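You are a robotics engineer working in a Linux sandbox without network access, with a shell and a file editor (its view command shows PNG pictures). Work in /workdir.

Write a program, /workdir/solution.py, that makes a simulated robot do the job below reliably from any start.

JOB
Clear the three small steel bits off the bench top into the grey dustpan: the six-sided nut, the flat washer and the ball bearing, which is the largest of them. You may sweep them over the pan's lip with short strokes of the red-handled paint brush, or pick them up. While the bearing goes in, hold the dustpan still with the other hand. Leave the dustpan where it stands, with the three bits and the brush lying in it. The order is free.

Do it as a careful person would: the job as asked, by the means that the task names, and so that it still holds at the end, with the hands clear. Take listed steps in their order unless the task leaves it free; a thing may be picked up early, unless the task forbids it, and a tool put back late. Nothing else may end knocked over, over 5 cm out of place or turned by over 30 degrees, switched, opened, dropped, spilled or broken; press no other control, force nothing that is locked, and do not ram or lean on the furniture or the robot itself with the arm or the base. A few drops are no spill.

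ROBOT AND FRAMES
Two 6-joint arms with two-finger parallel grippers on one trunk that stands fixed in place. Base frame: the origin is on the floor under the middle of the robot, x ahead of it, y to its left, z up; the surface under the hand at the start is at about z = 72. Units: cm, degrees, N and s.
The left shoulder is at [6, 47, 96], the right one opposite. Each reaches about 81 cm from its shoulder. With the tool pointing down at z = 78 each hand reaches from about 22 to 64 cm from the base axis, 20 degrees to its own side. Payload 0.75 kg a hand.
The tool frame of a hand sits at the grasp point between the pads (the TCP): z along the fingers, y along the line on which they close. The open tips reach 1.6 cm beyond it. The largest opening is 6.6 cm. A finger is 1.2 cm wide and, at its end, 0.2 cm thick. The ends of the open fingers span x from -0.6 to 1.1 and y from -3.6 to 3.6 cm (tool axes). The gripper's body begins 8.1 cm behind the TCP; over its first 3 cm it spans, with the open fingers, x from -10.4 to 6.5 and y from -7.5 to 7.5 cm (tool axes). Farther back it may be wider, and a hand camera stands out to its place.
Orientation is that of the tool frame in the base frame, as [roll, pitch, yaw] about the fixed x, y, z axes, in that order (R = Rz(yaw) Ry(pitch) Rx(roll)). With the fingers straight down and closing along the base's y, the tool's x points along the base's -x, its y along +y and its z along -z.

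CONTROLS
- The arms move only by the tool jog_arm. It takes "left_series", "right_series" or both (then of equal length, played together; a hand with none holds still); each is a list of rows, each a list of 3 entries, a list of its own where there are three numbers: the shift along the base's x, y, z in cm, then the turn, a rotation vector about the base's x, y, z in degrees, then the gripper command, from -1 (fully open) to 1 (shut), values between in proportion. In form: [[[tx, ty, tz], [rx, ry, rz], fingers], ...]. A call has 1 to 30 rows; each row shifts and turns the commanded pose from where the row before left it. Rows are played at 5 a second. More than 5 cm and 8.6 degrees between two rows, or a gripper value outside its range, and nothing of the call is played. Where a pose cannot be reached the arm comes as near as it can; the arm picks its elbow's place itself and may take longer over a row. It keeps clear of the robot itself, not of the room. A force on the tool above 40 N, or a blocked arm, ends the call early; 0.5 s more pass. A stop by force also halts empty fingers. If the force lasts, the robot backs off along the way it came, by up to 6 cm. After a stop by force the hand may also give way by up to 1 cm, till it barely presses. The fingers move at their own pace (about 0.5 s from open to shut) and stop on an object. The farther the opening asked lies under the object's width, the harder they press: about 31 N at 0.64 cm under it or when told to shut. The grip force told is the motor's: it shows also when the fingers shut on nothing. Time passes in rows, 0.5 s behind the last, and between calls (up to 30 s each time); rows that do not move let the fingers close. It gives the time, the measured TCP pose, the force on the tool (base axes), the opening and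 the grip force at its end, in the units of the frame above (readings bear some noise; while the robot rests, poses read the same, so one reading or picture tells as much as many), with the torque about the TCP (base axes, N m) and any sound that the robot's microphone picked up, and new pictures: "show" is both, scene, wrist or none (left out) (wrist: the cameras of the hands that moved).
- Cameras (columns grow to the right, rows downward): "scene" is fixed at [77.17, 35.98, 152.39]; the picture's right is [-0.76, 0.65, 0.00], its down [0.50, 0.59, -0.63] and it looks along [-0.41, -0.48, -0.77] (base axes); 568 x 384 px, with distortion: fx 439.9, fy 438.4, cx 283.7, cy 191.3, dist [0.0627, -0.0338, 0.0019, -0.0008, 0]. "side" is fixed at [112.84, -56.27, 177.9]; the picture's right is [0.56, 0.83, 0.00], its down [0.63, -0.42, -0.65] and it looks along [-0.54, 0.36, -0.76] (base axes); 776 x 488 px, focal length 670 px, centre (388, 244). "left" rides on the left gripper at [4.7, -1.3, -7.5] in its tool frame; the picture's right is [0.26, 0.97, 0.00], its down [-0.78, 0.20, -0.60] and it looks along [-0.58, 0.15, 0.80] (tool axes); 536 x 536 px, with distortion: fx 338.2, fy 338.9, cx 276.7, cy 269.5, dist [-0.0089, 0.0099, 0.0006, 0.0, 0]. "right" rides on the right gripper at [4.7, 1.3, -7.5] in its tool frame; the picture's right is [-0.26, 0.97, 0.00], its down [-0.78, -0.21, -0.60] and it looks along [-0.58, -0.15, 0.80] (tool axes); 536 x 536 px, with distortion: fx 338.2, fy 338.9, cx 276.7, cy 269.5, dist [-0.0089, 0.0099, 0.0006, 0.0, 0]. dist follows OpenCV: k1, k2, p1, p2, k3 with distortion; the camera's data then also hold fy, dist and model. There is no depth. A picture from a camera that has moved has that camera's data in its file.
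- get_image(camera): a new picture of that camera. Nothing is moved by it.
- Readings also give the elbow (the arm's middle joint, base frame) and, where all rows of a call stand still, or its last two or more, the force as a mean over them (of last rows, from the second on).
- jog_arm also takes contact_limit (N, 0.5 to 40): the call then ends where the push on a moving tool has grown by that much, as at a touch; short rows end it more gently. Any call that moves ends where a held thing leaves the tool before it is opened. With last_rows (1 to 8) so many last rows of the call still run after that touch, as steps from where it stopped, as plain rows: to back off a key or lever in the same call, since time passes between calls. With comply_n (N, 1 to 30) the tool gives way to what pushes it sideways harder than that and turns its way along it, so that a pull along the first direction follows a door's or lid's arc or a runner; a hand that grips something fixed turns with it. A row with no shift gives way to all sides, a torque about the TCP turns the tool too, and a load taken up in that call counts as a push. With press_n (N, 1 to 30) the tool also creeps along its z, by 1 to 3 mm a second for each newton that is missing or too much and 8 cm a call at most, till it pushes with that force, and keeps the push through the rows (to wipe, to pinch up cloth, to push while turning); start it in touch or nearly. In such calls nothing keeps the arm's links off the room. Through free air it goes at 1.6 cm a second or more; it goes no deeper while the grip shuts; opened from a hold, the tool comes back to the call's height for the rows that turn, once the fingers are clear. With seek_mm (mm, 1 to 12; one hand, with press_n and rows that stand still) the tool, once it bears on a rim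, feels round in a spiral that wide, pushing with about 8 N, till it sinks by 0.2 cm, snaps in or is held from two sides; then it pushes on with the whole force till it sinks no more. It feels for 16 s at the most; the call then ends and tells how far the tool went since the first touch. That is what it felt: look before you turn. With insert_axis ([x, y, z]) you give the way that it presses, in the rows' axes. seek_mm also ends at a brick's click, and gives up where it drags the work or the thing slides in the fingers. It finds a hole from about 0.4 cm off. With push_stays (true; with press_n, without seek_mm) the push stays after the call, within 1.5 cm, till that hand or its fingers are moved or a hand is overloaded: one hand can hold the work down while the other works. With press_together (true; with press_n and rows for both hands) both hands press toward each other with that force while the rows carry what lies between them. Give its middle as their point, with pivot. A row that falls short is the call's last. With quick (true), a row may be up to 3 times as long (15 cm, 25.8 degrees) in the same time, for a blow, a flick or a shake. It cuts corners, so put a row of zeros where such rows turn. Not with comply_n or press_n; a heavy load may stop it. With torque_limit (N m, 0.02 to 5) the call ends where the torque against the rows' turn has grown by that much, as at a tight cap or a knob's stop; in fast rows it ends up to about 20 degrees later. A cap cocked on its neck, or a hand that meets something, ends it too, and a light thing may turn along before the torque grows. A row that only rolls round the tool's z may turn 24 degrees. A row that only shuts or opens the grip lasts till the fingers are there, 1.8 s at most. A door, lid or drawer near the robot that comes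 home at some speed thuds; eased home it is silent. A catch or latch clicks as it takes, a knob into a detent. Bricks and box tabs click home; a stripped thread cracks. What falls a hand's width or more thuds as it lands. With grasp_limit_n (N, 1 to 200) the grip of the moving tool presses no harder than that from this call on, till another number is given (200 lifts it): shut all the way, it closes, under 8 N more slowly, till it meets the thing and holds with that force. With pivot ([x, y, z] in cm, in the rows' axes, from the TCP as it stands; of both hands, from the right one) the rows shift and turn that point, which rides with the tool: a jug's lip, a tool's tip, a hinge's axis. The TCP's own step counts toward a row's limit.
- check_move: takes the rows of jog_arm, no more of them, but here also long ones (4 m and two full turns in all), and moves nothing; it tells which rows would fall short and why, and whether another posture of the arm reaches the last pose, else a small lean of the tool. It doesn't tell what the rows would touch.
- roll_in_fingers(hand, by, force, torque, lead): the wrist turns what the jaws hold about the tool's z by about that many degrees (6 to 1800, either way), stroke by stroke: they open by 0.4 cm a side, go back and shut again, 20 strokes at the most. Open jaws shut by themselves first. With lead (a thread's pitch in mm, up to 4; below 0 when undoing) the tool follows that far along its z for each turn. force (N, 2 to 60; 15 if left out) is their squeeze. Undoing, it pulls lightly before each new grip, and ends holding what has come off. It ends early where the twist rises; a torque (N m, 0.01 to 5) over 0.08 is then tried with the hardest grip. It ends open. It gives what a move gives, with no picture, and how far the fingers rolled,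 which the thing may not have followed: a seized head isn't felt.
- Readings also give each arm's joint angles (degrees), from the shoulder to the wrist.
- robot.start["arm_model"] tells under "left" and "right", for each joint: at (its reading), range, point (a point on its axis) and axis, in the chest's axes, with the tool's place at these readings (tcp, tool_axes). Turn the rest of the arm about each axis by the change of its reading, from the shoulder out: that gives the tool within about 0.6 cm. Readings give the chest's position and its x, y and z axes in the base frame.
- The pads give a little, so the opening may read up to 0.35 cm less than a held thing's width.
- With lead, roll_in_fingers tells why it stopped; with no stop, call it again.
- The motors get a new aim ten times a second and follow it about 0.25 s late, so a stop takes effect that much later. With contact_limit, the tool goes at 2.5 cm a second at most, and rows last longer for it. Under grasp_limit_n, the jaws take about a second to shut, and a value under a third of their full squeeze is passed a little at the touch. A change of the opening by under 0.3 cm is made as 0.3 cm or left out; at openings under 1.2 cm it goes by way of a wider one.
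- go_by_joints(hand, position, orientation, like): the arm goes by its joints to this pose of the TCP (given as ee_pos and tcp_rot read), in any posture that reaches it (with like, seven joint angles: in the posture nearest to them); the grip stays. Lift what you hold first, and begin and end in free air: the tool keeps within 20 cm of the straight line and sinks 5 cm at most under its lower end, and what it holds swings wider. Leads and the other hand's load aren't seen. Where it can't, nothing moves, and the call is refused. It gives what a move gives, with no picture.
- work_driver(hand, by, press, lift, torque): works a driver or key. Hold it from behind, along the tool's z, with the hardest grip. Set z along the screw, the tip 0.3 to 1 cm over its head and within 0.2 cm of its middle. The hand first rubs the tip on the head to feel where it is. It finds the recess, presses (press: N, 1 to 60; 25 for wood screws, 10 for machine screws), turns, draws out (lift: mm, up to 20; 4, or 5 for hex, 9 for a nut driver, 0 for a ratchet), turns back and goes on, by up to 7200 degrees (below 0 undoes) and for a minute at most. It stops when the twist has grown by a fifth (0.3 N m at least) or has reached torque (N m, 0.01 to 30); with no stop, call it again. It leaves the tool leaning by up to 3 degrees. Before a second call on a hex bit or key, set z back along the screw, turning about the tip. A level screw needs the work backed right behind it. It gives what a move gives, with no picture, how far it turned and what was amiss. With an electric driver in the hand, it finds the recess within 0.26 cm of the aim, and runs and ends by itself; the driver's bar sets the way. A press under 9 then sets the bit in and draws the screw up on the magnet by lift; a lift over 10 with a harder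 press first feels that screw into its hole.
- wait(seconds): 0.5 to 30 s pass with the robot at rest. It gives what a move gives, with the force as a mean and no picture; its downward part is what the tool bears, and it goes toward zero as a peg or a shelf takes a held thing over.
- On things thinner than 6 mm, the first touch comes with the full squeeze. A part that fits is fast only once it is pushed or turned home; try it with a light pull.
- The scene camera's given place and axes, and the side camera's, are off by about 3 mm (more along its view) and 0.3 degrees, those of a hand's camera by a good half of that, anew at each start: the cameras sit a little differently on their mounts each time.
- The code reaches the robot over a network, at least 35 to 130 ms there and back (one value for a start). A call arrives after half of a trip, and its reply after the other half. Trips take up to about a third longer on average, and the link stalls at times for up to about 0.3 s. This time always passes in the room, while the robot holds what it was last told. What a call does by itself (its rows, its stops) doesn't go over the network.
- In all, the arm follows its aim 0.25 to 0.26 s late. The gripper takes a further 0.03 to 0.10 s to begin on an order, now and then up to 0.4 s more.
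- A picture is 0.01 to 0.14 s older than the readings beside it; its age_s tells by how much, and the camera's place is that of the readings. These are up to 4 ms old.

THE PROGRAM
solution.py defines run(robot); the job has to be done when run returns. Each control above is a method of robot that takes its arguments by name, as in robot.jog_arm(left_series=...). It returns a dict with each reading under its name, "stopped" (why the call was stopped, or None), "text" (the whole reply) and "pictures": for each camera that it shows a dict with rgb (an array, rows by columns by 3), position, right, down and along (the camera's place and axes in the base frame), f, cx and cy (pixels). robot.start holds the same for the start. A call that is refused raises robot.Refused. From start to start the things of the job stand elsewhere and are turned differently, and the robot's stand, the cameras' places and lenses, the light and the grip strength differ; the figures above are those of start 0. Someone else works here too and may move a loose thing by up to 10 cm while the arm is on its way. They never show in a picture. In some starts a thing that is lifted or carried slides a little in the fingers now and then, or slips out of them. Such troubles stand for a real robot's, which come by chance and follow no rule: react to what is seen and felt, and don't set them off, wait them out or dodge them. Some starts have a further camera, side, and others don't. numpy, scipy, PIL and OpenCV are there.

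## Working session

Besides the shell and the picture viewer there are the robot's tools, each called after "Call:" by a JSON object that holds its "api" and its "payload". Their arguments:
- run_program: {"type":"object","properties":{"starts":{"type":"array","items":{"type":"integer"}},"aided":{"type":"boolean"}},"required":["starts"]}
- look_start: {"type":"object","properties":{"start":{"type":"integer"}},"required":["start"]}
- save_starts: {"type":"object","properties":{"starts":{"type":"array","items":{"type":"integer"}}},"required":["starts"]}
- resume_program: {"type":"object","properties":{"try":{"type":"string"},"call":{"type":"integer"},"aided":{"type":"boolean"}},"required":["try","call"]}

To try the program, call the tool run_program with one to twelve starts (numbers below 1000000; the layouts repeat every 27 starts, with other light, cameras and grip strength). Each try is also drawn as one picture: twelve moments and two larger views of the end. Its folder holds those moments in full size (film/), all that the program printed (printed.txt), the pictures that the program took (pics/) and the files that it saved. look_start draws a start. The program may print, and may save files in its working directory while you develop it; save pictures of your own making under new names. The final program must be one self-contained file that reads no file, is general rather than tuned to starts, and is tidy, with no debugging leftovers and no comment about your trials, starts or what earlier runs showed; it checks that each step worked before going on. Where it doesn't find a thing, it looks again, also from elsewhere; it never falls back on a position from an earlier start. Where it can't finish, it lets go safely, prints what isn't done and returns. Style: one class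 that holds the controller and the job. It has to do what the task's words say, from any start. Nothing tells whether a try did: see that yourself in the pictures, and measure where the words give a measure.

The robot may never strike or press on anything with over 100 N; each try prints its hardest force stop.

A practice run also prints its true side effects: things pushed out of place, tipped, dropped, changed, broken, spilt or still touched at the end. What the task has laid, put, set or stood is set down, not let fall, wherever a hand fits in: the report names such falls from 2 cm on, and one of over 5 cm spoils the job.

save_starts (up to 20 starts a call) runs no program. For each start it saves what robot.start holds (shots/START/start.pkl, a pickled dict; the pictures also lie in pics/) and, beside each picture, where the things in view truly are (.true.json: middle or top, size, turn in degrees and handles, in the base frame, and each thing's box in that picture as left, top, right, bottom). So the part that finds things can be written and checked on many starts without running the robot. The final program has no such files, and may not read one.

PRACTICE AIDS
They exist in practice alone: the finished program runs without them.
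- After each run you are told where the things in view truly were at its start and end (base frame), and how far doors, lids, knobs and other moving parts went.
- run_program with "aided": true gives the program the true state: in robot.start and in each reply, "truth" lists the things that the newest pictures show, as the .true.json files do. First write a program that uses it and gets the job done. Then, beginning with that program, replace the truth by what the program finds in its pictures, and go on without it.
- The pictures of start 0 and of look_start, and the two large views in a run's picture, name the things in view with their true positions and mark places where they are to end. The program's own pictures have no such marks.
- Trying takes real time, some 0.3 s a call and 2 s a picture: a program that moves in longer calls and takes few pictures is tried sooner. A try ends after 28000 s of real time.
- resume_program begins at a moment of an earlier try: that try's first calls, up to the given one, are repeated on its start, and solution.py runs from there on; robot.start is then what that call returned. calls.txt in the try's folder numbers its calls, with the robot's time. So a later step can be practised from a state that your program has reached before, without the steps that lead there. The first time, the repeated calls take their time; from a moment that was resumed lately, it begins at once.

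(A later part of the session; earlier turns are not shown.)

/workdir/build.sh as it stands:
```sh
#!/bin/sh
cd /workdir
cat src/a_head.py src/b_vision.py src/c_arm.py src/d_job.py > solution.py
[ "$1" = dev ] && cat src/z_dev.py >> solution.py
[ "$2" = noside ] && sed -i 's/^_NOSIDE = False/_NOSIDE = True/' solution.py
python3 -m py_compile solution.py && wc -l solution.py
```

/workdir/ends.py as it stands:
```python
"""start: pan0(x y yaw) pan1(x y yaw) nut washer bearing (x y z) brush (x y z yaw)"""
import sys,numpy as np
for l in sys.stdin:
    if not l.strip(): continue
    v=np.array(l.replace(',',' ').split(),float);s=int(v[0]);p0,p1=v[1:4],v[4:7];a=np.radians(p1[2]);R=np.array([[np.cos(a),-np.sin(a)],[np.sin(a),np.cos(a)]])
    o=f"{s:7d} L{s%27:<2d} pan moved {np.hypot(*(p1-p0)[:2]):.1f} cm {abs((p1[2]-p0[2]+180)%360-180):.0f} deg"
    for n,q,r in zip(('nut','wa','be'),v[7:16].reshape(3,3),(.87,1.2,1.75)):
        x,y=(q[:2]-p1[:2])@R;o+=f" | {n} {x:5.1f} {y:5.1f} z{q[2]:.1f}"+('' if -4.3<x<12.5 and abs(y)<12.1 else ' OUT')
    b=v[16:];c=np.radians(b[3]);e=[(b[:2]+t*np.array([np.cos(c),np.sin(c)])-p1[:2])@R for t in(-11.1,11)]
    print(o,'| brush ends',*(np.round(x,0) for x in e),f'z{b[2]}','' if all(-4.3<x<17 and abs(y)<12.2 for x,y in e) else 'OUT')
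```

Call:
{"api": "run_program", "payload": {"starts": [626004,900056,900004], "aided": true}}

```text
start 626004: the program ran to its end; ended at 218 s after 180 calls; force stops 0; side effects: none; picture: runs/030_start626004/film.png
truly, at the start (base frame, cm): nut middle [35.4, 24.5, 72.4], turned 58.0 degrees; dustpan middle [45.9, -0.3, 75.2], turned 172.0 degrees; washer middle [45.5, 27.5, 72.1], turned -135.0 degrees; spare bearing middle [38.3, 34.7, 72.5], turned 134.0 degrees; paint brush middle [53.2, -28.7, 72.8], turned 10.0 degrees; taped screwdriver middle [70.6, 53.2, 72.9], turned 21.0 degrees
truly, at the end (base frame, cm): nut middle [36.2, 6.5, 72.8], turned -40.0 degrees; dustpan middle [46.0, 0.3, 75.2], turned 172.0 degrees; washer middle [35.6, 3.0, 72.6], turned -141.0 degrees; spare bearing middle [39.1, 9.2, 73.0], turned 46.0 degrees; paint brush middle [39.8, 0.7, 73.2], turned 52.0 degrees; burnt copper hank middle [48.7, -44.7, 72.9], turned -55.0 degrees; burnt copper hank middle [49.8, -50.4, 72.9], turned -160.0 degrees; copper scrap tray middle [51.7, -49.0, 73.7], turned -88.0 degrees; burnt copper hank middle [54.1, -46.8, 72.9], turned -102.0 degrees; burnt copper hank middle [53.8, -54.0, 72.9], turned -32.0 degrees; taped screwdriver middle [70.6, 53.2, 72.9], turned 21.0 degrees; kitchen scale tare button middle [66.6, -55.0, 73.9], slid to -0.0 (shut 0.0, open 0.2)
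truly, parts that move: parts drawer slides from 0 (shut) to 320 (open) mm: 0 at the start, 0 to 0 on the way, 0 at the end; kitchen scale tare button slides from 0 (shut) to 2 (open) mm: -0 at the start, -0 to -0 on the way, -0 at the end; pliers handle turns from 0 (shut) to 32 (open) degrees: -0 at the start, -0 to -0 on the way, -0 at the end
The bits and the brush lie in the dustpan.
calls 180 pictures 40 t 217.6

start 900056: the program ran to its end; ended at 333 s after 238 calls; force stops 0; side effects: none; picture: runs/030_start900056/film.png
truly, at the start (base frame, cm): nut middle [59.3, 24.4, 72.4], turned -85.0 degrees; dustpan middle [53.0, 6.4, 75.2], turned 169.0 degrees; washer middle [56.8, 26.0, 72.1], turned -15.0 degrees; spare bearing middle [29.3, 24.3, 72.5], turned 90.0 degrees; paint brush middle [65.0, -18.9, 72.8], turned -177.0 degrees; parts drawer middle [46.0, -23.7, 58.6], slid to 0.0 (shut 0.0, open 32.0)
truly, at the end (base frame, cm): nut middle [42.8, 8.6, 72.8], turned -113.0 degrees; dustpan middle [52.8, 6.2, 75.2], turned 169.0 degrees; washer middle [45.5, 17.5, 72.5], turned 86.0 degrees; spare bearing middle [46.2, 13.1, 73.0], turned 160.0 degrees; paint brush middle [47.7, 7.0, 73.2], turned -131.0 degrees; burnt copper hank middle [57.5, -35.6, 72.9], turned -55.0 degrees; burnt copper hank middle [58.6, -41.3, 72.9], turned -160.0 degrees; copper scrap tray middle [60.5, -39.9, 73.7], turned -88.0 degrees; burnt copper hank middle [62.9, -37.7, 72.9], turned -102.0 degrees; burnt copper hank middle [62.6, -44.9, 72.9], turned -32.0 degrees
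truly, parts that move: parts drawer slides from 0 (shut) to 320 (open) mm: 0 at the start, 0 to 0 on the way, 0 at the end; tape drawer slides from 0 (shut) to 320 (open) mm: 0 at the start, 0 to 0 on the way, 0 at the end; kitchen scale tare button slides from 0 (shut) to 2 (open) mm: -0 at the start, -0 to -0 on the way, -0 at the end; pliers handle turns from 0 (shut) to 32 (open) degrees: -0 at the start, -0 to -0 on the way, -0 at the end
Setback: the right hand's move ended early (stopped in row 11 (right hand): the held thing left the tool; the commanded pose is now the measured one).
The bits and the brush lie in the dustpan.
calls 238 pictures 55 t 332.7

start 900004: the program ran to its end; ended at 367 s after 243 calls; force stops 0; side effects: none; picture: runs/030_start900004/film.png
truly, at the start (base frame, cm): nut middle [38.5, 38.8, 72.4], turned -81.0 degrees; dustpan middle [54.4, 7.6, 75.2], turned 18.0 degrees; washer middle [48.5, 31.1, 72.1], turned -137.0 degrees; spare bearing middle [38.4, 44.9, 72.5], turned -107.0 degrees; paint brush middle [64.2, -20.6, 72.8], turned 152.0 degrees; taped screwdriver middle [70.6, 53.2, 72.9], turned 21.0 degrees
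truly, at the end (base frame, cm): nut middle [57.7, 9.7, 72.8], turned 97.0 degrees; dustpan middle [54.4, 7.7, 75.2], turned 18.0 degrees; washer middle [54.0, 16.5, 72.5], turned -160.0 degrees; spare bearing middle [55.1, 13.3, 72.9], turned 103.0 degrees; paint brush middle [61.9, 10.5, 73.2], turned -71.0 degrees; burnt copper hank middle [52.5, -34.1, 72.9], turned -55.0 degrees; burnt copper hank middle [53.6, -39.8, 72.9], turned -160.0 degrees; copper scrap tray middle [55.5, -38.4, 73.7], turned -88.0 degrees; burnt copper hank middle [57.6, -43.4, 72.9], turned -32.0 degrees; burnt copper hank middle [57.9, -36.2, 72.9], turned -102.0 degrees; taped screwdriver middle [70.6, 53.2, 72.9], turned 21.0 degrees; kitchen scale tare button middle [70.4, -44.4, 73.9], slid to -0.0 (shut 0.0, open 0.2)
truly, parts that move: kitchen scale tare button slides from 0 (shut) to 2 (open) mm: -0 at the start, -0 to -0 on the way, -0 at the end; pliers handle turns from 0 (shut) to 32 (open) degrees: -0 at the start, -0 to -0 on the way, -0 at the end
The bits and the brush lie in the dustpan.
calls 243 pictures 56 t 366.0
```

```bash
cd /workdir && python3 chk.py 030; ./build.sh && cp solution.py final_v4.py && cp -r src src_v4 && grep -n -E "open\(|pickle|truth|_log|print\(" solution.py; awk 'length>120' solution.py; python3 -m pyflakes solution.py 2>&1 | head; md5sum solution.py; for s in 258214 746994 77963 725077 423322 354827 511389 32256 103244 498738 53367 664336 531722 312623 361131 737564 706994 783223 249868 548453 23244 68692 246294 74275 79820 396282 731101; do ls -d runs/*_start$s 2>/dev/null; done
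```

```text
030_start626004 L9 pan0.7 hold['1/0.27']  be(8,-8) wa(11,-1) nu(11,-5) br(6,0) droop 4 tours 1 touches 10 maxh 0.6
030_start900004 L13 pan0.1 hold['-15/2.16']  be(2,5) wa(2,8) nu(4,1) br(8,0) droop 24 tours 2 touches 10 maxh 0.68
030_start900056 L11 pan0.3 hold['9/0.25']  be(8,-6) wa(9,-10) nu(10,-0) br(5,0) droop 4 tours 2 touches 11 maxh 0.46
1343 solution.py
1307:            print(f"Setback: {setback}.")
1329:            print("Nothing is done: the dustpan isn't in sight.")
1337:                print("The bits and the brush lie in the dustpan.")
1339:        print("Not in the dustpan: " + ", ".join(missing) + ".")
python3.13: No module named pyflakes
964bc0a544bb20d18c836063e3f749c6  solution.py
```

Call:
{"api": "run_program", "payload": {"starts": [258214,746994,77963,725077,423322,354827,511389,32256,103244]}}

```text
start 258214: the program ran to its end; ended at 317 s after 232 calls; force stops 0; side effects: none; picture: runs/031_start258214/film.png
truly, at the start (base frame, cm): nut middle [38.5, 38.8, 72.4], turned -81.0 degrees; dustpan middle [54.4, 7.6, 75.2], turned 18.0 degrees; washer middle [48.5, 31.1, 72.1], turned -137.0 degrees; spare bearing middle [38.4, 44.9, 72.5], turned -107.0 degrees; paint brush middle [64.2, -20.6, 72.8], turned 152.0 degrees
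truly, at the end (base frame, cm): nut middle [57.2, 9.2, 72.8], turned 96.0 degrees; dustpan middle [54.4, 7.9, 75.2], turned 18.0 degrees; washer middle [53.7, 17.2, 72.5], turned 180.0 degrees; spare bearing middle [54.5, 13.1, 72.9], turned 102.0 degrees; paint brush middle [62.7, 9.7, 73.2], turned -73.0 degrees; burnt copper hank middle [52.5, -34.1, 72.9], turned -55.0 degrees; burnt copper hank middle [53.6, -39.8, 72.9], turned -160.0 degrees; copper scrap tray middle [55.5, -38.4, 73.7], turned -88.0 degrees; burnt copper hank middle [57.9, -36.2, 72.9], turned -102.0 degrees; burnt copper hank middle [57.6, -43.4, 72.9], turned -32.0 degrees; taped screwdriver middle [70.6, 53.2, 72.9], turned 21.0 degrees; kitchen scale tare button middle [70.4, -44.4, 73.9], slid to -0.0 (shut 0.0, open 0.2)
truly, parts that move: parts drawer slides from 0 (shut) to 320 (open) mm: 0 at the start, 0 to 0 on the way, 0 at the end; kitchen scale tare button slides from 0 (shut) to 2 (open) mm: -0 at the start, -0 to -0 on the way, -0 at the end; pliers handle turns from 0 (shut) to 32 (open) degrees: -0 at the start, -0 to -0 on the way, -0 at the end
The bits and the brush lie in the dustpan.

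start 746994: the program ran to its end; ended at 246 s after 205 calls; force stops 0; side effects: none; picture: runs/031_start746994/film.png
truly, at the start (base frame, cm): nut middle [32.0, 18.9, 72.4], turned 164.0 degrees; dustpan middle [55.6, 0.8, 75.2], turned 147.0 degrees; washer middle [61.3, 25.2, 72.1], turned 88.0 degrees; spare bearing middle [31.2, 36.1, 72.5], turned -62.0 degrees; paint brush middle [52.0, -22.5, 72.8], turned 0.0 degrees
truly, at the end (base frame, cm): nut middle [49.3, 9.2, 72.8], turned 62.0 degrees; dustpan middle [55.5, 1.0, 75.2], turned 147.0 degrees; washer middle [47.2, 6.5, 72.6], turned 53.0 degrees; spare bearing middle [51.3, 11.7, 73.0], turned 154.0 degrees; paint brush middle [51.4, 4.1, 73.2], turned 28.0 degrees; burnt copper hank middle [52.5, -41.2, 72.9], turned -55.0 degrees; burnt copper hank middle [53.6, -46.9, 72.9], turned -160.0 degrees; copper scrap tray middle [55.5, -45.5, 73.7], turned -88.0 degrees; burnt copper hank middle [57.9, -43.3, 72.9], turned -102.0 degrees; burnt copper hank middle [57.6, -50.5, 72.9], turned -32.0 degrees; taped screwdriver middle [70.6, 53.2, 72.9], turned 21.0 degrees
truly, parts that move: kitchen scale tare button slides from 0 (shut) to 2 (open) mm: -0 at the start, -0 to -0 on the way, -0 at the end; pliers handle turns from 0 (shut) to 32 (open) degrees: -0 at the start, -0 to -0 on the way, -0 at the end
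The bits and the brush lie in the dustpan.

start 77963: the program ran to its end; ended at 228 s after 180 calls; force stops 0; side effects: none; picture: runs/031_start77963/film.png
truly, at the start (base frame, cm): nut middle [38.6, 23.9, 72.4], turned -36.0 degrees; dustpan middle [40.3, 2.6, 75.2], turned -173.0 degrees; washer middle [46.2, 25.4, 72.1], turned 11.0 degrees; spare bearing middle [23.4, 22.9, 72.5], turned 34.0 degrees; paint brush middle [43.7, -21.5, 72.8], turned 21.0 degrees; burnt copper hank middle [47.5, -34.9, 72.9], turned -55.0 degrees; burnt copper hank middle [52.9, -37.0, 72.9], turned -102.0 degrees
truly, at the end (base frame, cm): nut middle [38.6, -3.3, 72.8], turned 147.0 degrees; dustpan middle [40.2, 2.3, 75.2], turned -173.0 degrees; washer middle [29.5, 3.3, 72.6], turned 12.0 degrees; spare bearing middle [31.6, 9.2, 73.0], turned -58.0 degrees; paint brush middle [34.4, -0.1, 73.2], turned 67.0 degrees; burnt copper hank middle [47.5, -34.9, 72.9], turned -55.0 degrees; burnt copper hank middle [48.6, -40.6, 72.9], turned -160.0 degrees; copper scrap tray middle [50.5, -39.2, 73.7], turned -88.0 degrees; burnt copper hank middle [52.9, -37.0, 72.9], turned -102.0 degrees; burnt copper hank middle [52.6, -44.2, 72.9], turned -32.0 degrees; taped screwdriver middle [65.6, 53.2, 72.9], turned 21.0 degrees; kitchen scale tare button middle [65.4, -45.2, 73.9], slid to -0.0 (shut 0.0, open 0.2)
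truly, parts that move: kitchen scale tare button slides from 0 (shut) to 2 (open) mm: -0 at the start, -0 to -0 on the way, -0 at the end; pliers handle turns from 0 (shut) to 32 (open) degrees: -0 at the start, -0 to -0 on the way, -0 at the end
The bits and the brush lie in the dustpan.

start 725077: the program ran to its end; ended at 236 s after 188 calls; force stops 0; side effects: none; picture: runs/031_start725077/film.png
truly, at the start (base frame, cm): nut middle [22.1, 24.3, 72.4], turned -140.0 degrees; dustpan middle [47.4, -5.4, 75.2], turned -172.0 degrees; washer middle [44.8, 14.5, 72.1], turned -169.0 degrees; spare bearing middle [28.5, 30.0, 72.5], turned -46.0 degrees; paint brush middle [41.3, -26.0, 72.8], turned 0.0 degrees
truly, at the end (base frame, cm): nut middle [40.5, -1.8, 72.8], turned 49.0 degrees; dustpan middle [47.2, -5.3, 75.2], turned -172.0 degrees; washer middle [36.0, -3.5, 72.6], turned -133.0 degrees; spare bearing middle [37.5, 1.6, 73.0], turned 75.0 degrees; paint brush middle [42.8, -5.3, 73.2], turned -113.0 degrees; burnt copper hank middle [41.8, -44.7, 72.9], turned -55.0 degrees; burnt copper hank middle [42.9, -50.4, 72.9], turned -160.0 degrees; copper scrap tray middle [44.8, -49.0, 73.7], turned -88.0 degrees; burnt copper hank middle [47.2, -46.8, 72.9], turned -102.0 degrees; burnt copper hank middle [46.9, -54.0, 72.9], turned -32.0 degrees; kitchen scale tare button middle [59.7, -55.0, 73.9], slid to -0.0 (shut 0.0, open 0.2); taped screwdriver middle [70.6, 53.2, 72.9], turned 21.0 degrees; kitchen scale middle [68.3, -49.5, 72.9], turned -90.0 degrees
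truly, parts that move: kitchen scale tare button slides from 0 (shut) to 2 (open) mm: -0 at the start, -0 to -0 on the way, -0 at the end; tape drawer slides from 0 (shut) to 320 (open) mm: 0 at the start, 0 to 0 on the way, 0 at the end
The bits and the brush lie in the dustpan.

start 423322: the program ran to its end; ended at 285 s after 231 calls; force stops 0; side effects: none; picture: runs/031_start423322/film.png
truly, at the start (base frame, cm): nut middle [37.1, 38.1, 72.4], turned -82.0 degrees; dustpan middle [59.9, 11.6, 75.2], turned 172.0 degrees; washer middle [49.1, 47.8, 72.1], turned 173.0 degrees; spare bearing middle [41.9, 40.9, 72.5], turned -16.0 degrees; paint brush middle [49.3, -12.4, 72.8], turned -16.0 degrees; taped screwdriver middle [75.6, 58.2, 72.9], turned 21.0 degrees
truly, at the end (base frame, cm): nut middle [52.8, 4.7, 72.8], turned 51.0 degrees; dustpan middle [59.8, 11.8, 75.2], turned 172.0 degrees; washer middle [49.7, 15.8, 72.6], turned 121.0 degrees; spare bearing middle [51.5, 20.1, 73.0], turned -72.0 degrees; paint brush middle [53.8, 11.2, 73.2], turned 43.0 degrees; burnt copper hank middle [58.6, -31.6, 72.9], turned -160.0 degrees; burnt copper hank middle [57.5, -25.9, 72.9], turned -55.0 degrees; copper scrap tray middle [60.5, -30.2, 73.7], turned -88.0 degrees; burnt copper hank middle [62.6, -35.2, 72.9], turned -32.0 degrees; burnt copper hank middle [62.9, -28.0, 72.9], turned -102.0 degrees
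truly, parts that move: parts drawer slides from 0 (shut) to 320 (open) mm: 0 at the start, 0 to 0 on the way, 0 at the end; tape drawer slides from 0 (shut) to 320 (open) mm: 0 at the start, 0 to 0 on the way, 0 at the end; tool drawer slides from 0 (shut) to 320 (open) mm: 0 at the start, 0 to 0 on the way, 0 at the end; pliers handle turns from 0 (shut) to 32 (open) degrees: -0 at the start, -0 to -0 on the way, -0 at the end; kitchen scale tare button slides from 0 (shut) to 2 (open) mm: -0 at the start, -0 to -0 on the way, -0 at the end
Setback: the right hand doesn't get to its place.
The bits and the brush lie in the dustpan.

start 354827: the program ran to its end; ended at 262 s after 191 calls; force stops 0; side effects: none; picture: runs/031_start354827/film.png
truly, at the start (base frame, cm): nut middle [32.0, 20.9, 72.4], turned 96.0 degrees; dustpan middle [37.0, -6.1, 75.2], turned 90.0 degrees; washer middle [46.3, 29.5, 72.1], turned 153.0 degrees; spare bearing middle [32.3, 30.1, 72.5], turned -8.0 degrees; paint brush middle [38.3, -28.7, 72.8], turned -179.0 degrees
truly, at the end (base frame, cm): nut middle [27.7, -0.1, 72.8], turned 157.0 degrees; dustpan middle [37.0, -5.7, 75.2], turned 91.0 degrees; washer middle [36.1, 4.7, 72.6], turned 101.0 degrees; spare bearing middle [31.3, 2.3, 73.0], turned -6.0 degrees; paint brush middle [37.7, -0.7, 73.2], turned 29.0 degrees; burnt copper hank middle [43.5, -44.7, 72.9], turned -55.0 degrees; burnt copper hank middle [44.6, -50.4, 72.9], turned -160.0 degrees; copper scrap tray middle [46.5, -49.0, 73.7], turned -88.0 degrees; burnt copper hank middle [48.9, -46.8, 72.9], turned -102.0 degrees; burnt copper hank middle [48.6, -54.0, 72.9], turned -32.0 degrees; kitchen scale tare button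 middle [61.4, -55.0, 73.9], slid to -0.0 (shut 0.0, open 0.2); taped screwdriver middle [70.6, 53.2, 72.9], turned 21.0 degrees
truly, parts that move: kitchen scale tare button slides from 0 (shut) to 2 (open) mm: -0 at the start, -0 to -0 on the way, -0 at the end; pliers handle turns from 0 (shut) to 32 (open) degrees: -0 at the start, -0 to -0 on the way, -0 at the end
Setback: the washer isn't under the hand any more.
The bits and the brush lie in the dustpan.

start 511389: the program ran to its end; ended at 245 s after 201 calls; force stops 0; side effects: none; picture: runs/031_start511389/film.png
truly, at the start (base frame, cm): nut middle [35.4, 24.5, 72.4], turned 58.0 degrees; dustpan middle [45.9, -0.3, 75.2], turned 172.0 degrees; washer middle [45.5, 27.5, 72.1], turned -135.0 degrees; spare bearing middle [38.3, 34.7, 72.5], turned 134.0 degrees; paint brush middle [53.2, -28.7, 72.8], turned 10.0 degrees
truly, at the end (base frame, cm): nut middle [34.9, -1.0, 72.8], turned -121.0 degrees; dustpan middle [45.9, 0.0, 75.2], turned 172.0 degrees; washer middle [36.1, 3.6, 72.6], turned -162.0 degrees; spare bearing middle [38.9, 9.2, 73.0], turned 45.0 degrees; paint brush middle [39.8, -0.3, 73.2], turned 54.0 degrees; burnt copper hank middle [48.7, -44.7, 72.9], turned -55.0 degrees; burnt copper hank middle [49.8, -50.4, 72.9], turned -160.0 degrees; copper scrap tray middle [51.7, -49.0, 73.7], turned -88.0 degrees; burnt copper hank middle [54.1, -46.8, 72.9], turned -102.0 degrees; burnt copper hank middle [53.8, -54.0, 72.9], turned -32.0 degrees; taped screwdriver middle [70.6, 53.2, 72.9], turned 21.0 degrees
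truly, parts that move: kitchen scale tare button slides from 0 (shut) to 2 (open) mm: -0 at the start, -0 to -0 on the way, -0 at the end; pliers handle turns from 0 (shut) to 32 (open) degrees: -0 at the start, -0 to -0 on the way, -0 at the end
The bits and the brush lie in the dustpan.

start 32256: the program ran to its end; ended at 286 s after 233 calls; force stops 0; side effects: none; picture: runs/031_start32256/film.png
truly, at the start (base frame, cm): nut middle [48.7, 25.1, 72.4], turned -25.0 degrees; dustpan middle [43.6, -2.0, 75.2], turned -87.0 degrees; washer middle [40.9, 23.9, 72.1], turned -23.0 degrees; spare bearing middle [23.5, 23.2, 72.5], turned 54.0 degrees; paint brush middle [48.7, -28.0, 72.8], turned -3.0 degrees; tape drawer middle [41.0, 15.6, 58.6], slid to 0.0 (shut 0.0, open 32.0)
truly, at the end (base frame, cm): nut middle [36.2, -2.6, 72.7], turned -63.0 degrees; dustpan middle [43.8, -2.2, 75.2], turned -87.0 degrees; washer middle [41.3, -2.7, 72.5], turned 110.0 degrees; spare bearing middle [37.0, -5.9, 72.9], turned 24.0 degrees; paint brush middle [42.7, -9.4, 73.2], turned 33.0 degrees; burnt copper hank middle [52.5, -41.4, 72.9], turned -55.0 degrees; burnt copper hank middle [53.6, -47.1, 72.9], turned -160.0 degrees; copper scrap tray middle [55.5, -45.7, 73.7], turned -88.0 degrees; burnt copper hank middle [57.9, -43.5, 72.9], turned -102.0 degrees; burnt copper hank middle [57.6, -50.7, 72.9], turned -32.0 degrees; taped screwdriver middle [70.6, 53.2, 72.9], turned 21.0 degrees
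truly, parts that move: tape drawer slides from 0 (shut) to 320 (open) mm: 0 at the start, 0 to 0 on the way, 0 at the end; kitchen scale tare button slides from 0 (shut) to 2 (open) mm: -0 at the start, -0 to -0 on the way, -0 at the end
Setback: the nut isn't under the hand any more.
The bits and the brush lie in the dustpan.

start 103244: the program ran to its end; ended at 251 s after 186 calls; force stops 0; side effects: none; picture: runs/031_start103244/film.png
truly, at the start (base frame, cm): nut middle [32.1, 24.9, 72.4], turned 131.0 degrees; dustpan middle [42.1, 3.9, 75.2], turned 92.0 degrees; washer middle [44.7, 25.0, 72.1], turned -139.0 degrees; spare bearing middle [36.2, 44.9, 72.5], turned 99.0 degrees; paint brush middle [60.2, -19.3, 72.8], turned 89.0 degrees; taped screwdriver middle [70.6, 48.2, 72.9], turned 21.0 degrees
truly, at the end (base frame, cm): nut middle [46.8, 6.4, 72.8], turned -73.0 degrees; dustpan middle [42.1, 3.9, 75.2], turned 92.0 degrees; washer middle [42.1, 3.4, 72.5], turned -14.0 degrees; spare bearing middle [34.9, 11.8, 73.0], turned 71.0 degrees; paint brush middle [40.6, 10.1, 73.2], turned 33.0 degrees; burnt copper hank middle [52.5, -36.2, 72.9], turned -55.0 degrees; burnt copper hank middle [53.6, -41.9, 72.9], turned -160.0 degrees; copper scrap tray middle [55.5, -40.5, 73.7], turned -88.0 degrees; burnt copper hank middle [57.9, -38.3, 72.9], turned -102.0 degrees; burnt copper hank middle [57.6, -45.5, 72.9], turned -32.0 degrees; taped screwdriver middle [70.6, 48.2, 72.9], turned 21.0 degrees
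truly, parts that move: kitchen scale tare button slides from 0 (shut) to 2 (open) mm: -0 at the start, -0 to -0 on the way, -0 at the end; pliers handle turns from 0 (shut) to 32 (open) degrees: -0 at the start, -0 to -0 on the way, -0 at the end
The bits and the brush lie in the dustpan.
```

```bash
cd /workdir; python3 ends.py <<'EOF'
258214 54.4 7.6 18 54.4 7.9 18 57.2 9.2 72.8 53.7 17.2 72.5 54.5 13.1 72.9 62.7 9.7 73.2 -73
746994 55.6 0.8 147 55.5 1.0 147 49.3 9.2 72.8 47.2 6.5 72.6 51.3 11.7 73.0 51.4 4.1 73.2 28
77963 40.3 2.6 -173 40.2 2.3 -173 38.6 -3.3 72.8 29.5 3.3 72.6 31.6 9.2 73.0 34.4 -0.1 73.2 67
725077 47.4 -5.4 -172 47.2 -5.3 -172 40.5 -1.8 72.8 36.0 -3.5 72.6 37.5 1.6 73.0 42.8 -5.3 73.2 -113
423322 59.9 11.6 172 59.8 11.8 172 52.8 4.7 72.8 49.7 15.8 72.6 51.5 20.1 73.0 53.8 11.2 73.2 43
354827 37.0 -6.1 90 37.0 -5.7 91 27.7 -0.1 72.8 36.1 4.7 72.6 31.3 2.3 73.0 37.7 -0.7 73.2 29
511389 45.9 -0.3 172 45.9 0.0 172 34.9 -1.0 72.8 36.1 3.6 72.6 38.9 9.2 73.0 39.8 -0.3 73.2 54
32256 43.6 -2.0 -87 43.8 -2.2 -87 36.2 -2.6 72.7 41.3 -2.7 72.5 37.0 -5.9 72.9 42.7 -9.4 73.2 33
103244 42.1 3.9 92 42.1 3.9 92 46.8 6.4 72.8 42.1 3.4 72.5 34.9 11.8 73.0 40.6 10.1 73.2 33
EOF
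ls runs/031_start423322 runs/031_start423322/film; cut -c1-170 runs/031_start423322/calls.txt | sed -n 1,5p
```

```text
 258214 L13 pan moved 0.3 cm 0 deg | nut   3.1   0.4 z72.8 | wa   2.2   9.1 z72.5 | be   1.7   4.9 z72.9 | brush ends [ 9. 10.] [  8. -12.] z73.2 
 746994 L12 pan moved 0.2 cm 0 deg | nut   9.7  -3.5 z72.8 | wa  10.0  -0.1 z72.6 | be   9.4  -6.7 z73.0 | brush ends [11.  9.] [ -0. -10.] z73.2 
  77963 L14 pan moved 0.3 cm 0 deg | nut   2.3   5.4 z72.8 | wa  10.5  -2.3 z72.6 | be   7.7  -7.9 z73.0 | brush ends [12. 11.] [ 1. -8.] z73.2 
 725077 L19 pan moved 0.2 cm 0 deg | nut   6.1  -4.4 z72.8 | wa  10.8  -3.3 z72.6 | be   8.6  -8.2 z73.0 | brush ends [ -1. -10.] [10.  9.] z73.2 
 423322 L16 pan moved 0.2 cm 0 deg | nut   5.9   8.0 z72.8 | wa  10.6  -2.6 z72.6 | be   9.4  -7.1 z73.0 | brush ends [13. 10.] [-1. -7.] z73.2 
 354827 L20 pan moved 0.4 cm 1 deg | nut   5.8   9.2 z72.8 | wa  10.4   0.7 z72.6 | be   8.1   5.6 z73.0 | brush ends [-0.  9.] [ 10. -10.] z73.2 
 511389 L9  pan moved 0.3 cm 0 deg | nut  10.8   2.5 z72.8 | wa  10.2  -2.2 z72.6 | be   8.2  -8.1 z73.0 | brush ends [11. 11.] [ 1. -9.] z73.2 
  32256 L18 pan moved 0.3 cm 0 deg | nut   0.0  -7.6 z72.7 | wa   0.4  -2.5 z72.5 | be   3.3  -7.0 z72.9 | brush ends [ 13. -11.] [2. 8.] z73.2 
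 103244 L23 pan moved 0.0 cm 0 deg | nut   2.3  -4.8 z72.8 | wa  -0.5   0.0 z72.5 | be   8.1   6.9 z73.0 | brush ends [ 1. 11.] [12. -8.] z73.2 
runs/031_start423322:
calls.txt
film
film.png
pics
printed.txt
solution.py

runs/031_start423322/film:
00_0s.png
01_19s.png
02_61s.png
03_80s.png
04_104s.png
05_121s.png
06_145s.png
07_174s.png
08_205s.png
09_233s.png
10_259s.png
11_285s.png
1 5.1 s jog_arm
2 8.5 s jog_arm
3 8.5 s get_image
4 12.1 s jog_arm
5 15.3 s jog_arm
```

View /workdir/runs/031_start423322/film.png

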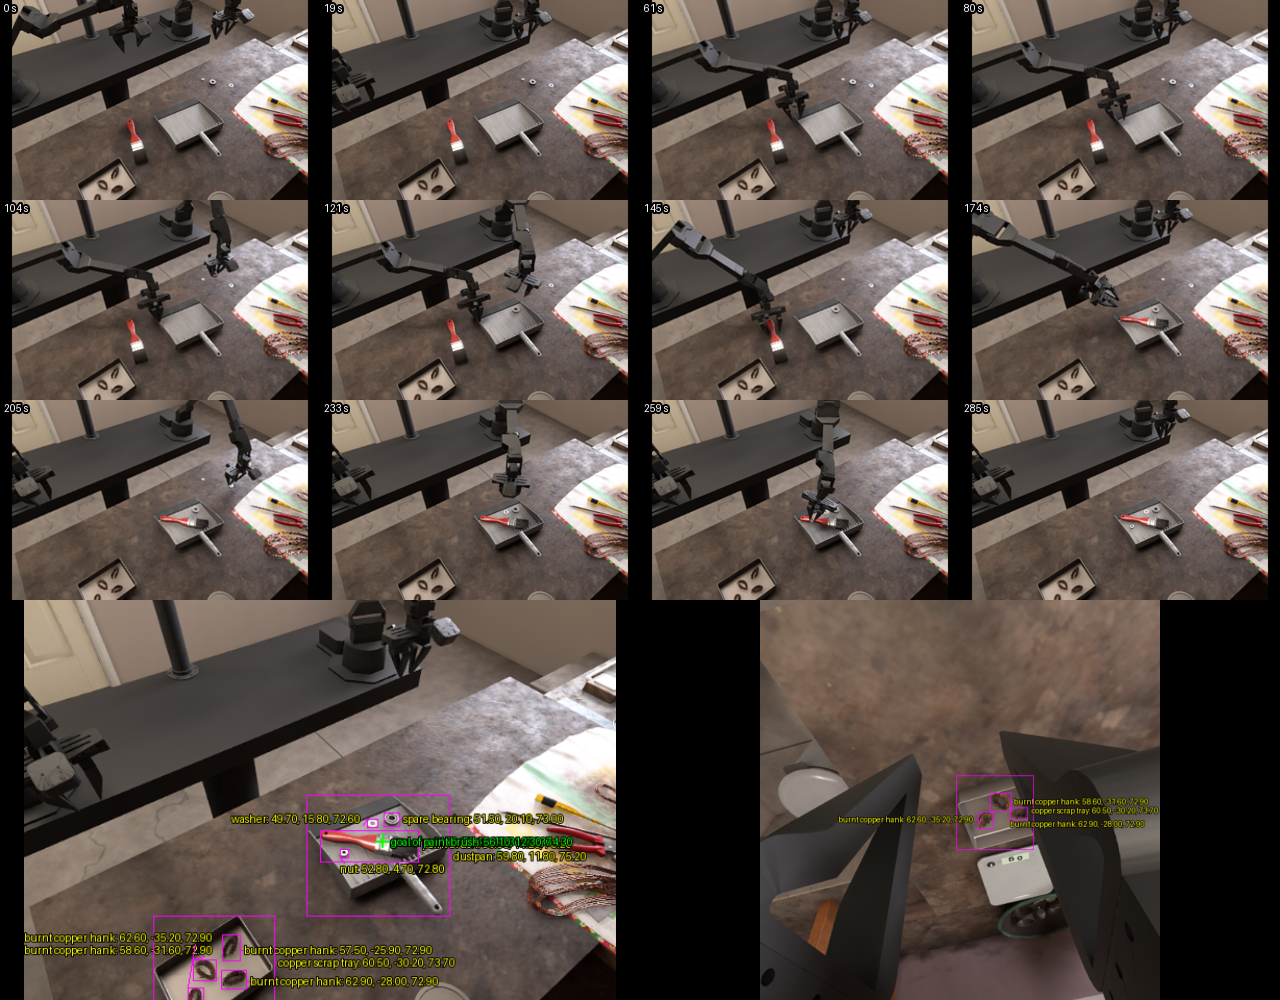

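Call:
{"api": "run_program", "payload": {"starts": [498738,53367,664336,531722,312623,361131,737564,706994,783223]}}

```text
start 498738: the program ran to its end; ended at 224 s after 175 calls; force stops 0; side effects: none; picture: runs/032_start498738/film.png
truly, at the start (base frame, cm): nut middle [34.2, 17.2, 72.4], turned -167.0 degrees; dustpan middle [38.5, -0.8, 75.2], turned -169.0 degrees; washer middle [44.7, 23.4, 72.1], turned 129.0 degrees; spare bearing middle [24.4, 23.9, 72.5], turned 60.0 degrees; paint brush middle [43.1, -26.4, 72.8], turned 172.0 degrees; burnt copper hank middle [47.5, -41.0, 72.9], turned -55.0 degrees
truly, at the end (base frame, cm): nut middle [39.2, -1.6, 72.7], turned 53.0 degrees; dustpan middle [38.4, -1.0, 75.2], turned -169.0 degrees; washer middle [29.1, -0.4, 72.5], turned 119.0 degrees; spare bearing middle [29.0, 5.9, 73.0], turned 12.0 degrees; paint brush middle [33.8, -1.8, 73.2], turned -108.0 degrees; burnt copper hank middle [47.5, -41.0, 72.9], turned -55.0 degrees; burnt copper hank middle [48.6, -46.7, 72.9], turned -160.0 degrees; copper scrap tray middle [50.5, -45.3, 73.7], turned -88.0 degrees; burnt copper hank middle [52.9, -43.1, 72.9], turned -102.0 degrees; burnt copper hank middle [52.6, -50.3, 72.9], turned -32.0 degrees; taped screwdriver middle [65.6, 48.2, 72.9], turned 21.0 degrees; kitchen scale tare button middle [65.4, -51.3, 73.9], slid to -0.0 (shut 0.0, open 0.2)
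truly, parts that move: kitchen scale tare button slides from 0 (shut) to 2 (open) mm: -0 at the start, -0 to -0 on the way, -0 at the end; pliers handle turns from 0 (shut) to 32 (open) degrees: -0 at the start, -0 to -0 on the way, -0 at the end
The bits and the brush lie in the dustpan.

start 53367: the program ran to its end; ended at 255 s after 191 calls; force stops 0; side effects: none; picture: runs/032_start53367/film.png
truly, at the start (base frame, cm): nut middle [33.9, 22.3, 72.4], turned -152.0 degrees; dustpan middle [36.2, -3.6, 75.2], turned -4.0 degrees; washer middle [42.0, 24.3, 72.1], turned -36.0 degrees; spare bearing middle [38.0, 12.8, 72.5], turned 177.0 degrees; paint brush middle [50.1, -24.9, 72.8], turned -11.0 degrees
truly, at the end (base frame, cm): nut middle [37.0, -4.0, 72.7], turned 57.0 degrees; dustpan middle [36.2, -3.6, 75.2], turned -3.0 degrees; washer middle [40.0, 5.4, 72.5], turned -110.0 degrees; spare bearing middle [37.4, 1.1, 72.9], turned -97.0 degrees; paint brush middle [41.1, -4.9, 73.2], turned 57.0 degrees; burnt copper hank middle [45.5, -49.7, 72.9], turned -55.0 degrees; burnt copper hank middle [46.6, -55.4, 72.9], turned -160.0 degrees; copper scrap tray middle [48.5, -54.0, 73.7], turned -88.0 degrees; burnt copper hank middle [50.9, -51.8, 72.9], turned -102.0 degrees; burnt copper hank middle [50.6, -59.0, 72.9], turned -32.0 degrees; taped screwdriver middle [70.6, 48.2, 72.9], turned 21.0 degrees; kitchen scale tare button middle [63.4, -60.0, 73.9], slid to -0.0 (shut 0.0, open 0.2)
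truly, parts that move: kitchen scale tare button slides from 0 (shut) to 2 (open) mm: -0 at the start, -0 to -0 on the way, -0 at the end; tool drawer slides from 0 (shut) to 320 (open) mm: 0 at the start, 0 to 0 on the way, 0 at the end; pliers handle turns from 0 (shut) to 32 (open) degrees: -0 at the start, -0 to -0 on the way, -0 at the end
The bits and the brush lie in the dustpan.

start 664336: the program ran to its end; ended at 268 s after 193 calls; force stops 0; side effects: none; picture: runs/032_start664336/film.png
truly, at the start (base frame, cm): nut middle [35.6, 40.7, 72.4], turned 89.0 degrees; dustpan middle [36.9, 4.5, 75.2], turned 27.0 degrees; washer middle [47.7, 40.6, 72.1], turned 56.0 degrees; spare bearing middle [37.7, 32.4, 72.5], turned 31.0 degrees; paint brush middle [49.2, -23.2, 72.8], turned 174.0 degrees
truly, at the end (base frame, cm): nut middle [46.7, 6.7, 72.8], turned -72.0 degrees; dustpan middle [36.8, 4.8, 75.2], turned 27.0 degrees; washer middle [36.6, 5.2, 72.5], turned 106.0 degrees; spare bearing middle [35.1, 10.8, 72.9], turned 67.0 degrees; paint brush middle [41.8, 7.0, 73.2], turned 87.0 degrees; burnt copper hank middle [52.5, -33.6, 72.9], turned -55.0 degrees; burnt copper hank middle [53.6, -39.3, 72.9], turned -160.0 degrees; copper scrap tray middle [55.5, -37.9, 73.7], turned -88.0 degrees; burnt copper hank middle [57.6, -42.9, 72.9], turned -32.0 degrees; burnt copper hank middle [57.9, -35.7, 72.9], turned -102.0 degrees
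truly, parts that move: parts drawer slides from 0 (shut) to 320 (open) mm: 0 at the start, 0 to 0 on the way, 0 at the end; kitchen scale tare button slides from 0 (shut) to 2 (open) mm: -0 at the start, -0 to -0 on the way, -0 at the end; pliers handle turns from 0 (shut) to 32 (open) degrees: -0 at the start, -0 to -0 on the way, -0 at the end
The bits and the brush lie in the dustpan.

start 531722: the program ran to its end; ended at 251 s after 199 calls; force stops 0; side effects: none; picture: runs/032_start531722/film.png
truly, at the start (base frame, cm): nut middle [59.3, 24.4, 72.4], turned -85.0 degrees; dustpan middle [53.0, 6.4, 75.2], turned 169.0 degrees; washer middle [56.8, 26.0, 72.1], turned -15.0 degrees; spare bearing middle [29.3, 24.3, 72.5], turned 90.0 degrees; paint brush middle [65.0, -18.9, 72.8], turned -177.0 degrees
truly, at the end (base frame, cm): nut middle [49.9, 12.0, 72.8], turned -109.0 degrees; dustpan middle [53.1, 6.9, 75.2], turned 169.0 degrees; washer middle [44.5, 9.3, 72.5], turned -56.0 degrees; spare bearing middle [46.7, 15.2, 73.0], turned 179.0 degrees; paint brush middle [48.7, 6.8, 73.2], turned -139.0 degrees; burnt copper hank middle [57.5, -35.6, 72.9], turned -55.0 degrees; burnt copper hank middle [58.6, -41.3, 72.9], turned -160.0 degrees; copper scrap tray middle [60.5, -39.9, 73.7], turned -88.0 degrees; burnt copper hank middle [62.9, -37.7, 72.9], turned -102.0 degrees; burnt copper hank middle [62.6, -44.9, 72.9], turned -32.0 degrees
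truly, parts that move: parts drawer slides from 0 (shut) to 320 (open) mm: 0 at the start, 0 to 0 on the way, 0 at the end; tape drawer slides from 0 (shut) to 320 (open) mm: 0 at the start, 0 to 0 on the way, 0 at the end; kitchen scale tare button slides from 0 (shut) to 2 (open) mm: -0 at the start, -0 to -0 on the way, -0 at the end; pliers handle turns from 0 (shut) to 32 (open) degrees: -0 at the start, -0 to -0 on the way, -0 at the end
The bits and the brush lie in the dustpan.

start 312623: the program ran to its end; ended at 343 s after 267 calls; force stops 0; side effects: none; picture: runs/032_start312623/film.png
truly, at the start (base frame, cm): nut middle [32.1, 25.4, 72.4], turned 89.0 degrees; dustpan middle [45.6, 4.7, 75.2], turned 11.0 degrees; washer middle [54.8, 21.6, 72.1], turned 98.0 degrees; spare bearing middle [37.6, 38.4, 72.5], turned 67.0 degrees; paint brush middle [38.7, -21.9, 72.8], turned -9.0 degrees; burnt copper hank middle [52.5, -37.9, 72.9], turned -55.0 degrees
truly, at the end (base frame, cm): nut middle [47.3, 6.2, 72.8], turned 90.0 degrees; dustpan middle [45.6, 4.9, 75.2], turned 10.0 degrees; washer middle [49.8, 10.4, 72.5], turned -161.0 degrees; spare bearing middle [47.5, 12.1, 72.9], turned 23.0 degrees; paint brush middle [53.1, 6.6, 73.2], turned -79.0 degrees; burnt copper hank middle [52.5, -37.9, 72.9], turned -55.0 degrees; burnt copper hank middle [53.6, -43.6, 72.9], turned -160.0 degrees; copper scrap tray middle [55.5, -42.2, 73.7], turned -88.0 degrees; burnt copper hank middle [57.9, -40.0, 72.9], turned -102.0 degrees; burnt copper hank middle [57.6, -47.2, 72.9], turned -32.0 degrees; taped screwdriver middle [70.6, 48.2, 72.9], turned 21.0 degrees
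truly, parts that move: pliers handle turns from 0 (shut) to 32 (open) degrees: -0 at the start, -0 to -0 on the way, -0 at the end; kitchen scale tare button slides from 0 (shut) to 2 (open) mm: -0 at the start, -0 to -0 on the way, -0 at the end
Setback: the right hand's move ended early (out of reach).
Setback: the right hand's move ended early (out of reach).
Setback: the brush isn't under the hand any more.
Setback: the left hand's move ended early (stopped in row 7 (left hand): the held thing left the tool; the commanded pose is now the measured one).
Setback: the left hand's move ended early (stopped in row 21 (left hand): the held thing left the tool; the commanded pose is now the measured one).
The bits and the brush lie in the dustpan.

start 361131: the program ran to its end; ended at 370 s after 270 calls; force stops 0; side effects: none; picture: runs/032_start361131/film.png
truly, at the start (base frame, cm): nut middle [28.7, 21.9, 72.4], turned 68.0 degrees; dustpan middle [51.6, 1.8, 75.2], turned 12.0 degrees; washer middle [47.6, 26.0, 72.1], turned -8.0 degrees; spare bearing middle [39.4, 32.8, 72.5], turned -136.0 degrees; paint brush middle [60.7, -23.0, 72.8], turned 170.0 degrees
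truly, at the end (base frame, cm): nut middle [51.9, 12.1, 72.8], turned -128.0 degrees; dustpan middle [51.9, 2.1, 75.2], turned 12.0 degrees; washer middle [51.7, 8.2, 72.5], turned -97.0 degrees; spare bearing middle [55.4, 10.7, 72.9], turned 5.0 degrees; paint brush middle [57.2, 1.5, 73.2], turned 64.0 degrees; burnt copper hank middle [52.5, -38.4, 72.9], turned -55.0 degrees; burnt copper hank middle [53.6, -44.1, 72.9], turned -160.0 degrees; copper scrap tray middle [55.5, -42.7, 73.7], turned -88.0 degrees; burnt copper hank middle [57.9, -40.5, 72.9], turned -102.0 degrees; burnt copper hank middle [57.6, -47.7, 72.9], turned -32.0 degrees; taped screwdriver middle [70.6, 53.2, 72.9], turned 21.0 degrees
truly, parts that move: pliers handle turns from 0 (shut) to 32 (open) degrees: -0 at the start, -0 to -0 on the way, -0 at the end; kitchen scale tare button slides from 0 (shut) to 2 (open) mm: -0 at the start, -0 to -0 on the way, -0 at the end
Setback: the right hand's move ended early (stopped in row 10 (right hand): the held thing left the tool; the commanded pose is now the measured one).
Setback: the washer isn't under the hand any more.
The bits and the brush lie in the dustpan.

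start 737564: the program ran to its end; ended at 272 s after 221 calls; force stops 0; side effects: none; picture: runs/032_start737564/film.png
truly, at the start (base frame, cm): nut middle [46.6, 19.2, 72.4], turned 156.0 degrees; dustpan middle [36.1, -3.3, 75.2], turned 79.0 degrees; washer middle [52.6, 19.7, 72.1], turned 125.0 degrees; spare bearing middle [26.4, 28.0, 72.5], turned 91.0 degrees; paint brush middle [61.1, -14.3, 72.8], turned -100.0 degrees; burnt copper hank middle [48.8, -39.7, 72.9], turned -55.0 degrees
truly, at the end (base frame, cm): nut middle [35.9, 7.5, 72.8], turned 120.0 degrees; dustpan middle [36.1, -3.1, 75.2], turned 80.0 degrees; washer middle [40.6, -1.5, 72.5], turned 94.0 degrees; spare bearing middle [31.0, 6.1, 73.0], turned 100.0 degrees; paint brush middle [39.9, 3.1, 73.3], turned -155.0 degrees; burnt copper hank middle [48.8, -39.7, 72.9], turned -55.0 degrees; burnt copper hank middle [49.9, -45.4, 72.9], turned -160.0 degrees; copper scrap tray middle [51.8, -44.0, 73.7], turned -88.0 degrees; burnt copper hank middle [54.2, -41.8, 72.9], turned -102.0 degrees; burnt copper hank middle [53.9, -49.0, 72.9], turned -32.0 degrees; kitchen scale tare button middle [66.7, -50.0, 73.9], slid to -0.0 (shut 0.0, open 0.2)
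truly, parts that move: kitchen scale tare button slides from 0 (shut) to 2 (open) mm: -0 at the start, -0 to -0 on the way, -0 at the end; tape drawer slides from 0 (shut) to 320 (open) mm: 0 at the start, 0 to 0 on the way, 0 at the end
The bits and the brush lie in the dustpan.

start 706994: the program ran to its end; ended at 288 s after 207 calls; force stops 0; side effects: none; picture: runs/032_start706994/film.png
truly, at the start (base frame, cm): nut middle [30.9, 31.8, 72.4], turned -170.0 degrees; dustpan middle [44.7, 9.6, 75.2], turned -21.0 degrees; washer middle [44.6, 37.9, 72.1], turned -97.0 degrees; spare bearing middle [35.5, 42.0, 72.5], turned 138.0 degrees; paint brush middle [59.7, -17.5, 72.8], turned -163.0 degrees; burnt copper hank middle [52.5, -31.1, 72.9], turned -55.0 degrees
truly, at the end (base frame, cm): nut middle [53.7, 14.7, 72.8], turned -61.0 degrees; dustpan middle [44.8, 9.6, 75.2], turned -21.0 degrees; washer middle [51.7, 17.5, 72.5], turned 164.0 degrees; spare bearing middle [48.1, 14.5, 72.9], turned 142.0 degrees; paint brush middle [50.4, 7.9, 73.2], turned -141.0 degrees; burnt copper hank middle [52.5, -31.1, 72.9], turned -55.0 degrees; burnt copper hank middle [53.6, -36.8, 72.9], turned -160.0 degrees; copper scrap tray middle [55.5, -35.4, 73.7], turned -88.0 degrees; burnt copper hank middle [57.6, -40.4, 72.9], turned -32.0 degrees; burnt copper hank middle [57.9, -33.2, 72.9], turned -102.0 degrees; kitchen scale tare button middle [70.4, -41.4, 73.9], slid to -0.0 (shut 0.0, open 0.2); taped screwdriver middle [70.6, 53.2, 72.9], turned 21.0 degrees
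truly, parts that move: kitchen scale tare button slides from 0 (shut) to 2 (open) mm: -0 at the start, -0 to -0 on the way, -0 at the end; pliers handle turns from 0 (shut) to 32 (open) degrees: -0 at the start, -0 to -0 on the way, -0 at the end; tape drawer slides from 0 (shut) to 320 (open) mm: 0 at the start, 0 to 0 on the way, 0 at the end; tool drawer slides from 0 (shut) to 320 (open) mm: 0 at the start, 0 to 0 on the way, 0 at the end
Setback: the left hand's move ended early (stopped in row 6 (left hand): the held thing left the tool; the commanded pose is now the measured one).
Setback: the nut isn't under the hand any more.
Setback: the nut isn't where it was seen.
The bits and the brush lie in the dustpan.

start 783223: the program ran to its end; ended at 342 s after 228 calls; force stops 1, the hardest at 40 N; side effects: none; picture: runs/032_start783223/film.png
truly, at the start (base frame, cm): nut middle [52.4, 19.2, 72.4], turned -26.0 degrees; dustpan middle [42.3, -3.9, 75.2], turned 19.0 degrees; washer middle [53.1, 23.2, 72.1], turned 16.0 degrees; spare bearing middle [33.5, 31.3, 72.5], turned -64.0 degrees; paint brush middle [53.3, -29.4, 72.8], turned -15.0 degrees
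truly, at the end (base frame, cm): nut middle [43.6, -1.0, 72.8], turned -81.0 degrees; dustpan middle [42.6, -3.7, 75.2], turned 18.0 degrees; washer middle [41.6, 1.4, 72.5], turned -166.0 degrees; spare bearing middle [42.6, 5.2, 72.9], turned -99.0 degrees; paint brush middle [47.7, -3.1, 73.2], turned 79.0 degrees; burnt copper hank middle [54.0, -44.7, 72.9], turned -55.0 degrees; burnt copper hank middle [55.1, -50.4, 72.9], turned -160.0 degrees; copper scrap tray middle [57.0, -49.0, 73.7], turned -88.0 degrees; burnt copper hank middle [59.4, -46.8, 72.9], turned -102.0 degrees; burnt copper hank middle [59.1, -54.0, 72.9], turned -32.0 degrees
truly, parts that move: parts drawer slides from 0 (shut) to 320 (open) mm: 0 at the start, 0 to 0 on the way, 0 at the end; tape drawer slides from 0 (shut) to 320 (open) mm: 0 at the start, 0 to 0 on the way, 0 at the end; tool drawer slides from 0 (shut) to 320 (open) mm: 0 at the start, 0 to 0 on the way, 0 at the end; kitchen scale tare button slides from 0 (shut) to 2 (open) mm: -0 at the start, -0 to -0 on the way, -0 at the end; pliers handle turns from 0 (shut) to 32 (open) degrees: -0 at the start, -0 to -0 on the way, -0 at the end
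Setback: the left hand's move ended early (stopped in row 1 (left hand): the force on the tool passed its limit at 40 N (the readings are from after the stop); the commanded pose is now the measured one).
The bits and the brush lie in the dustpan.
```

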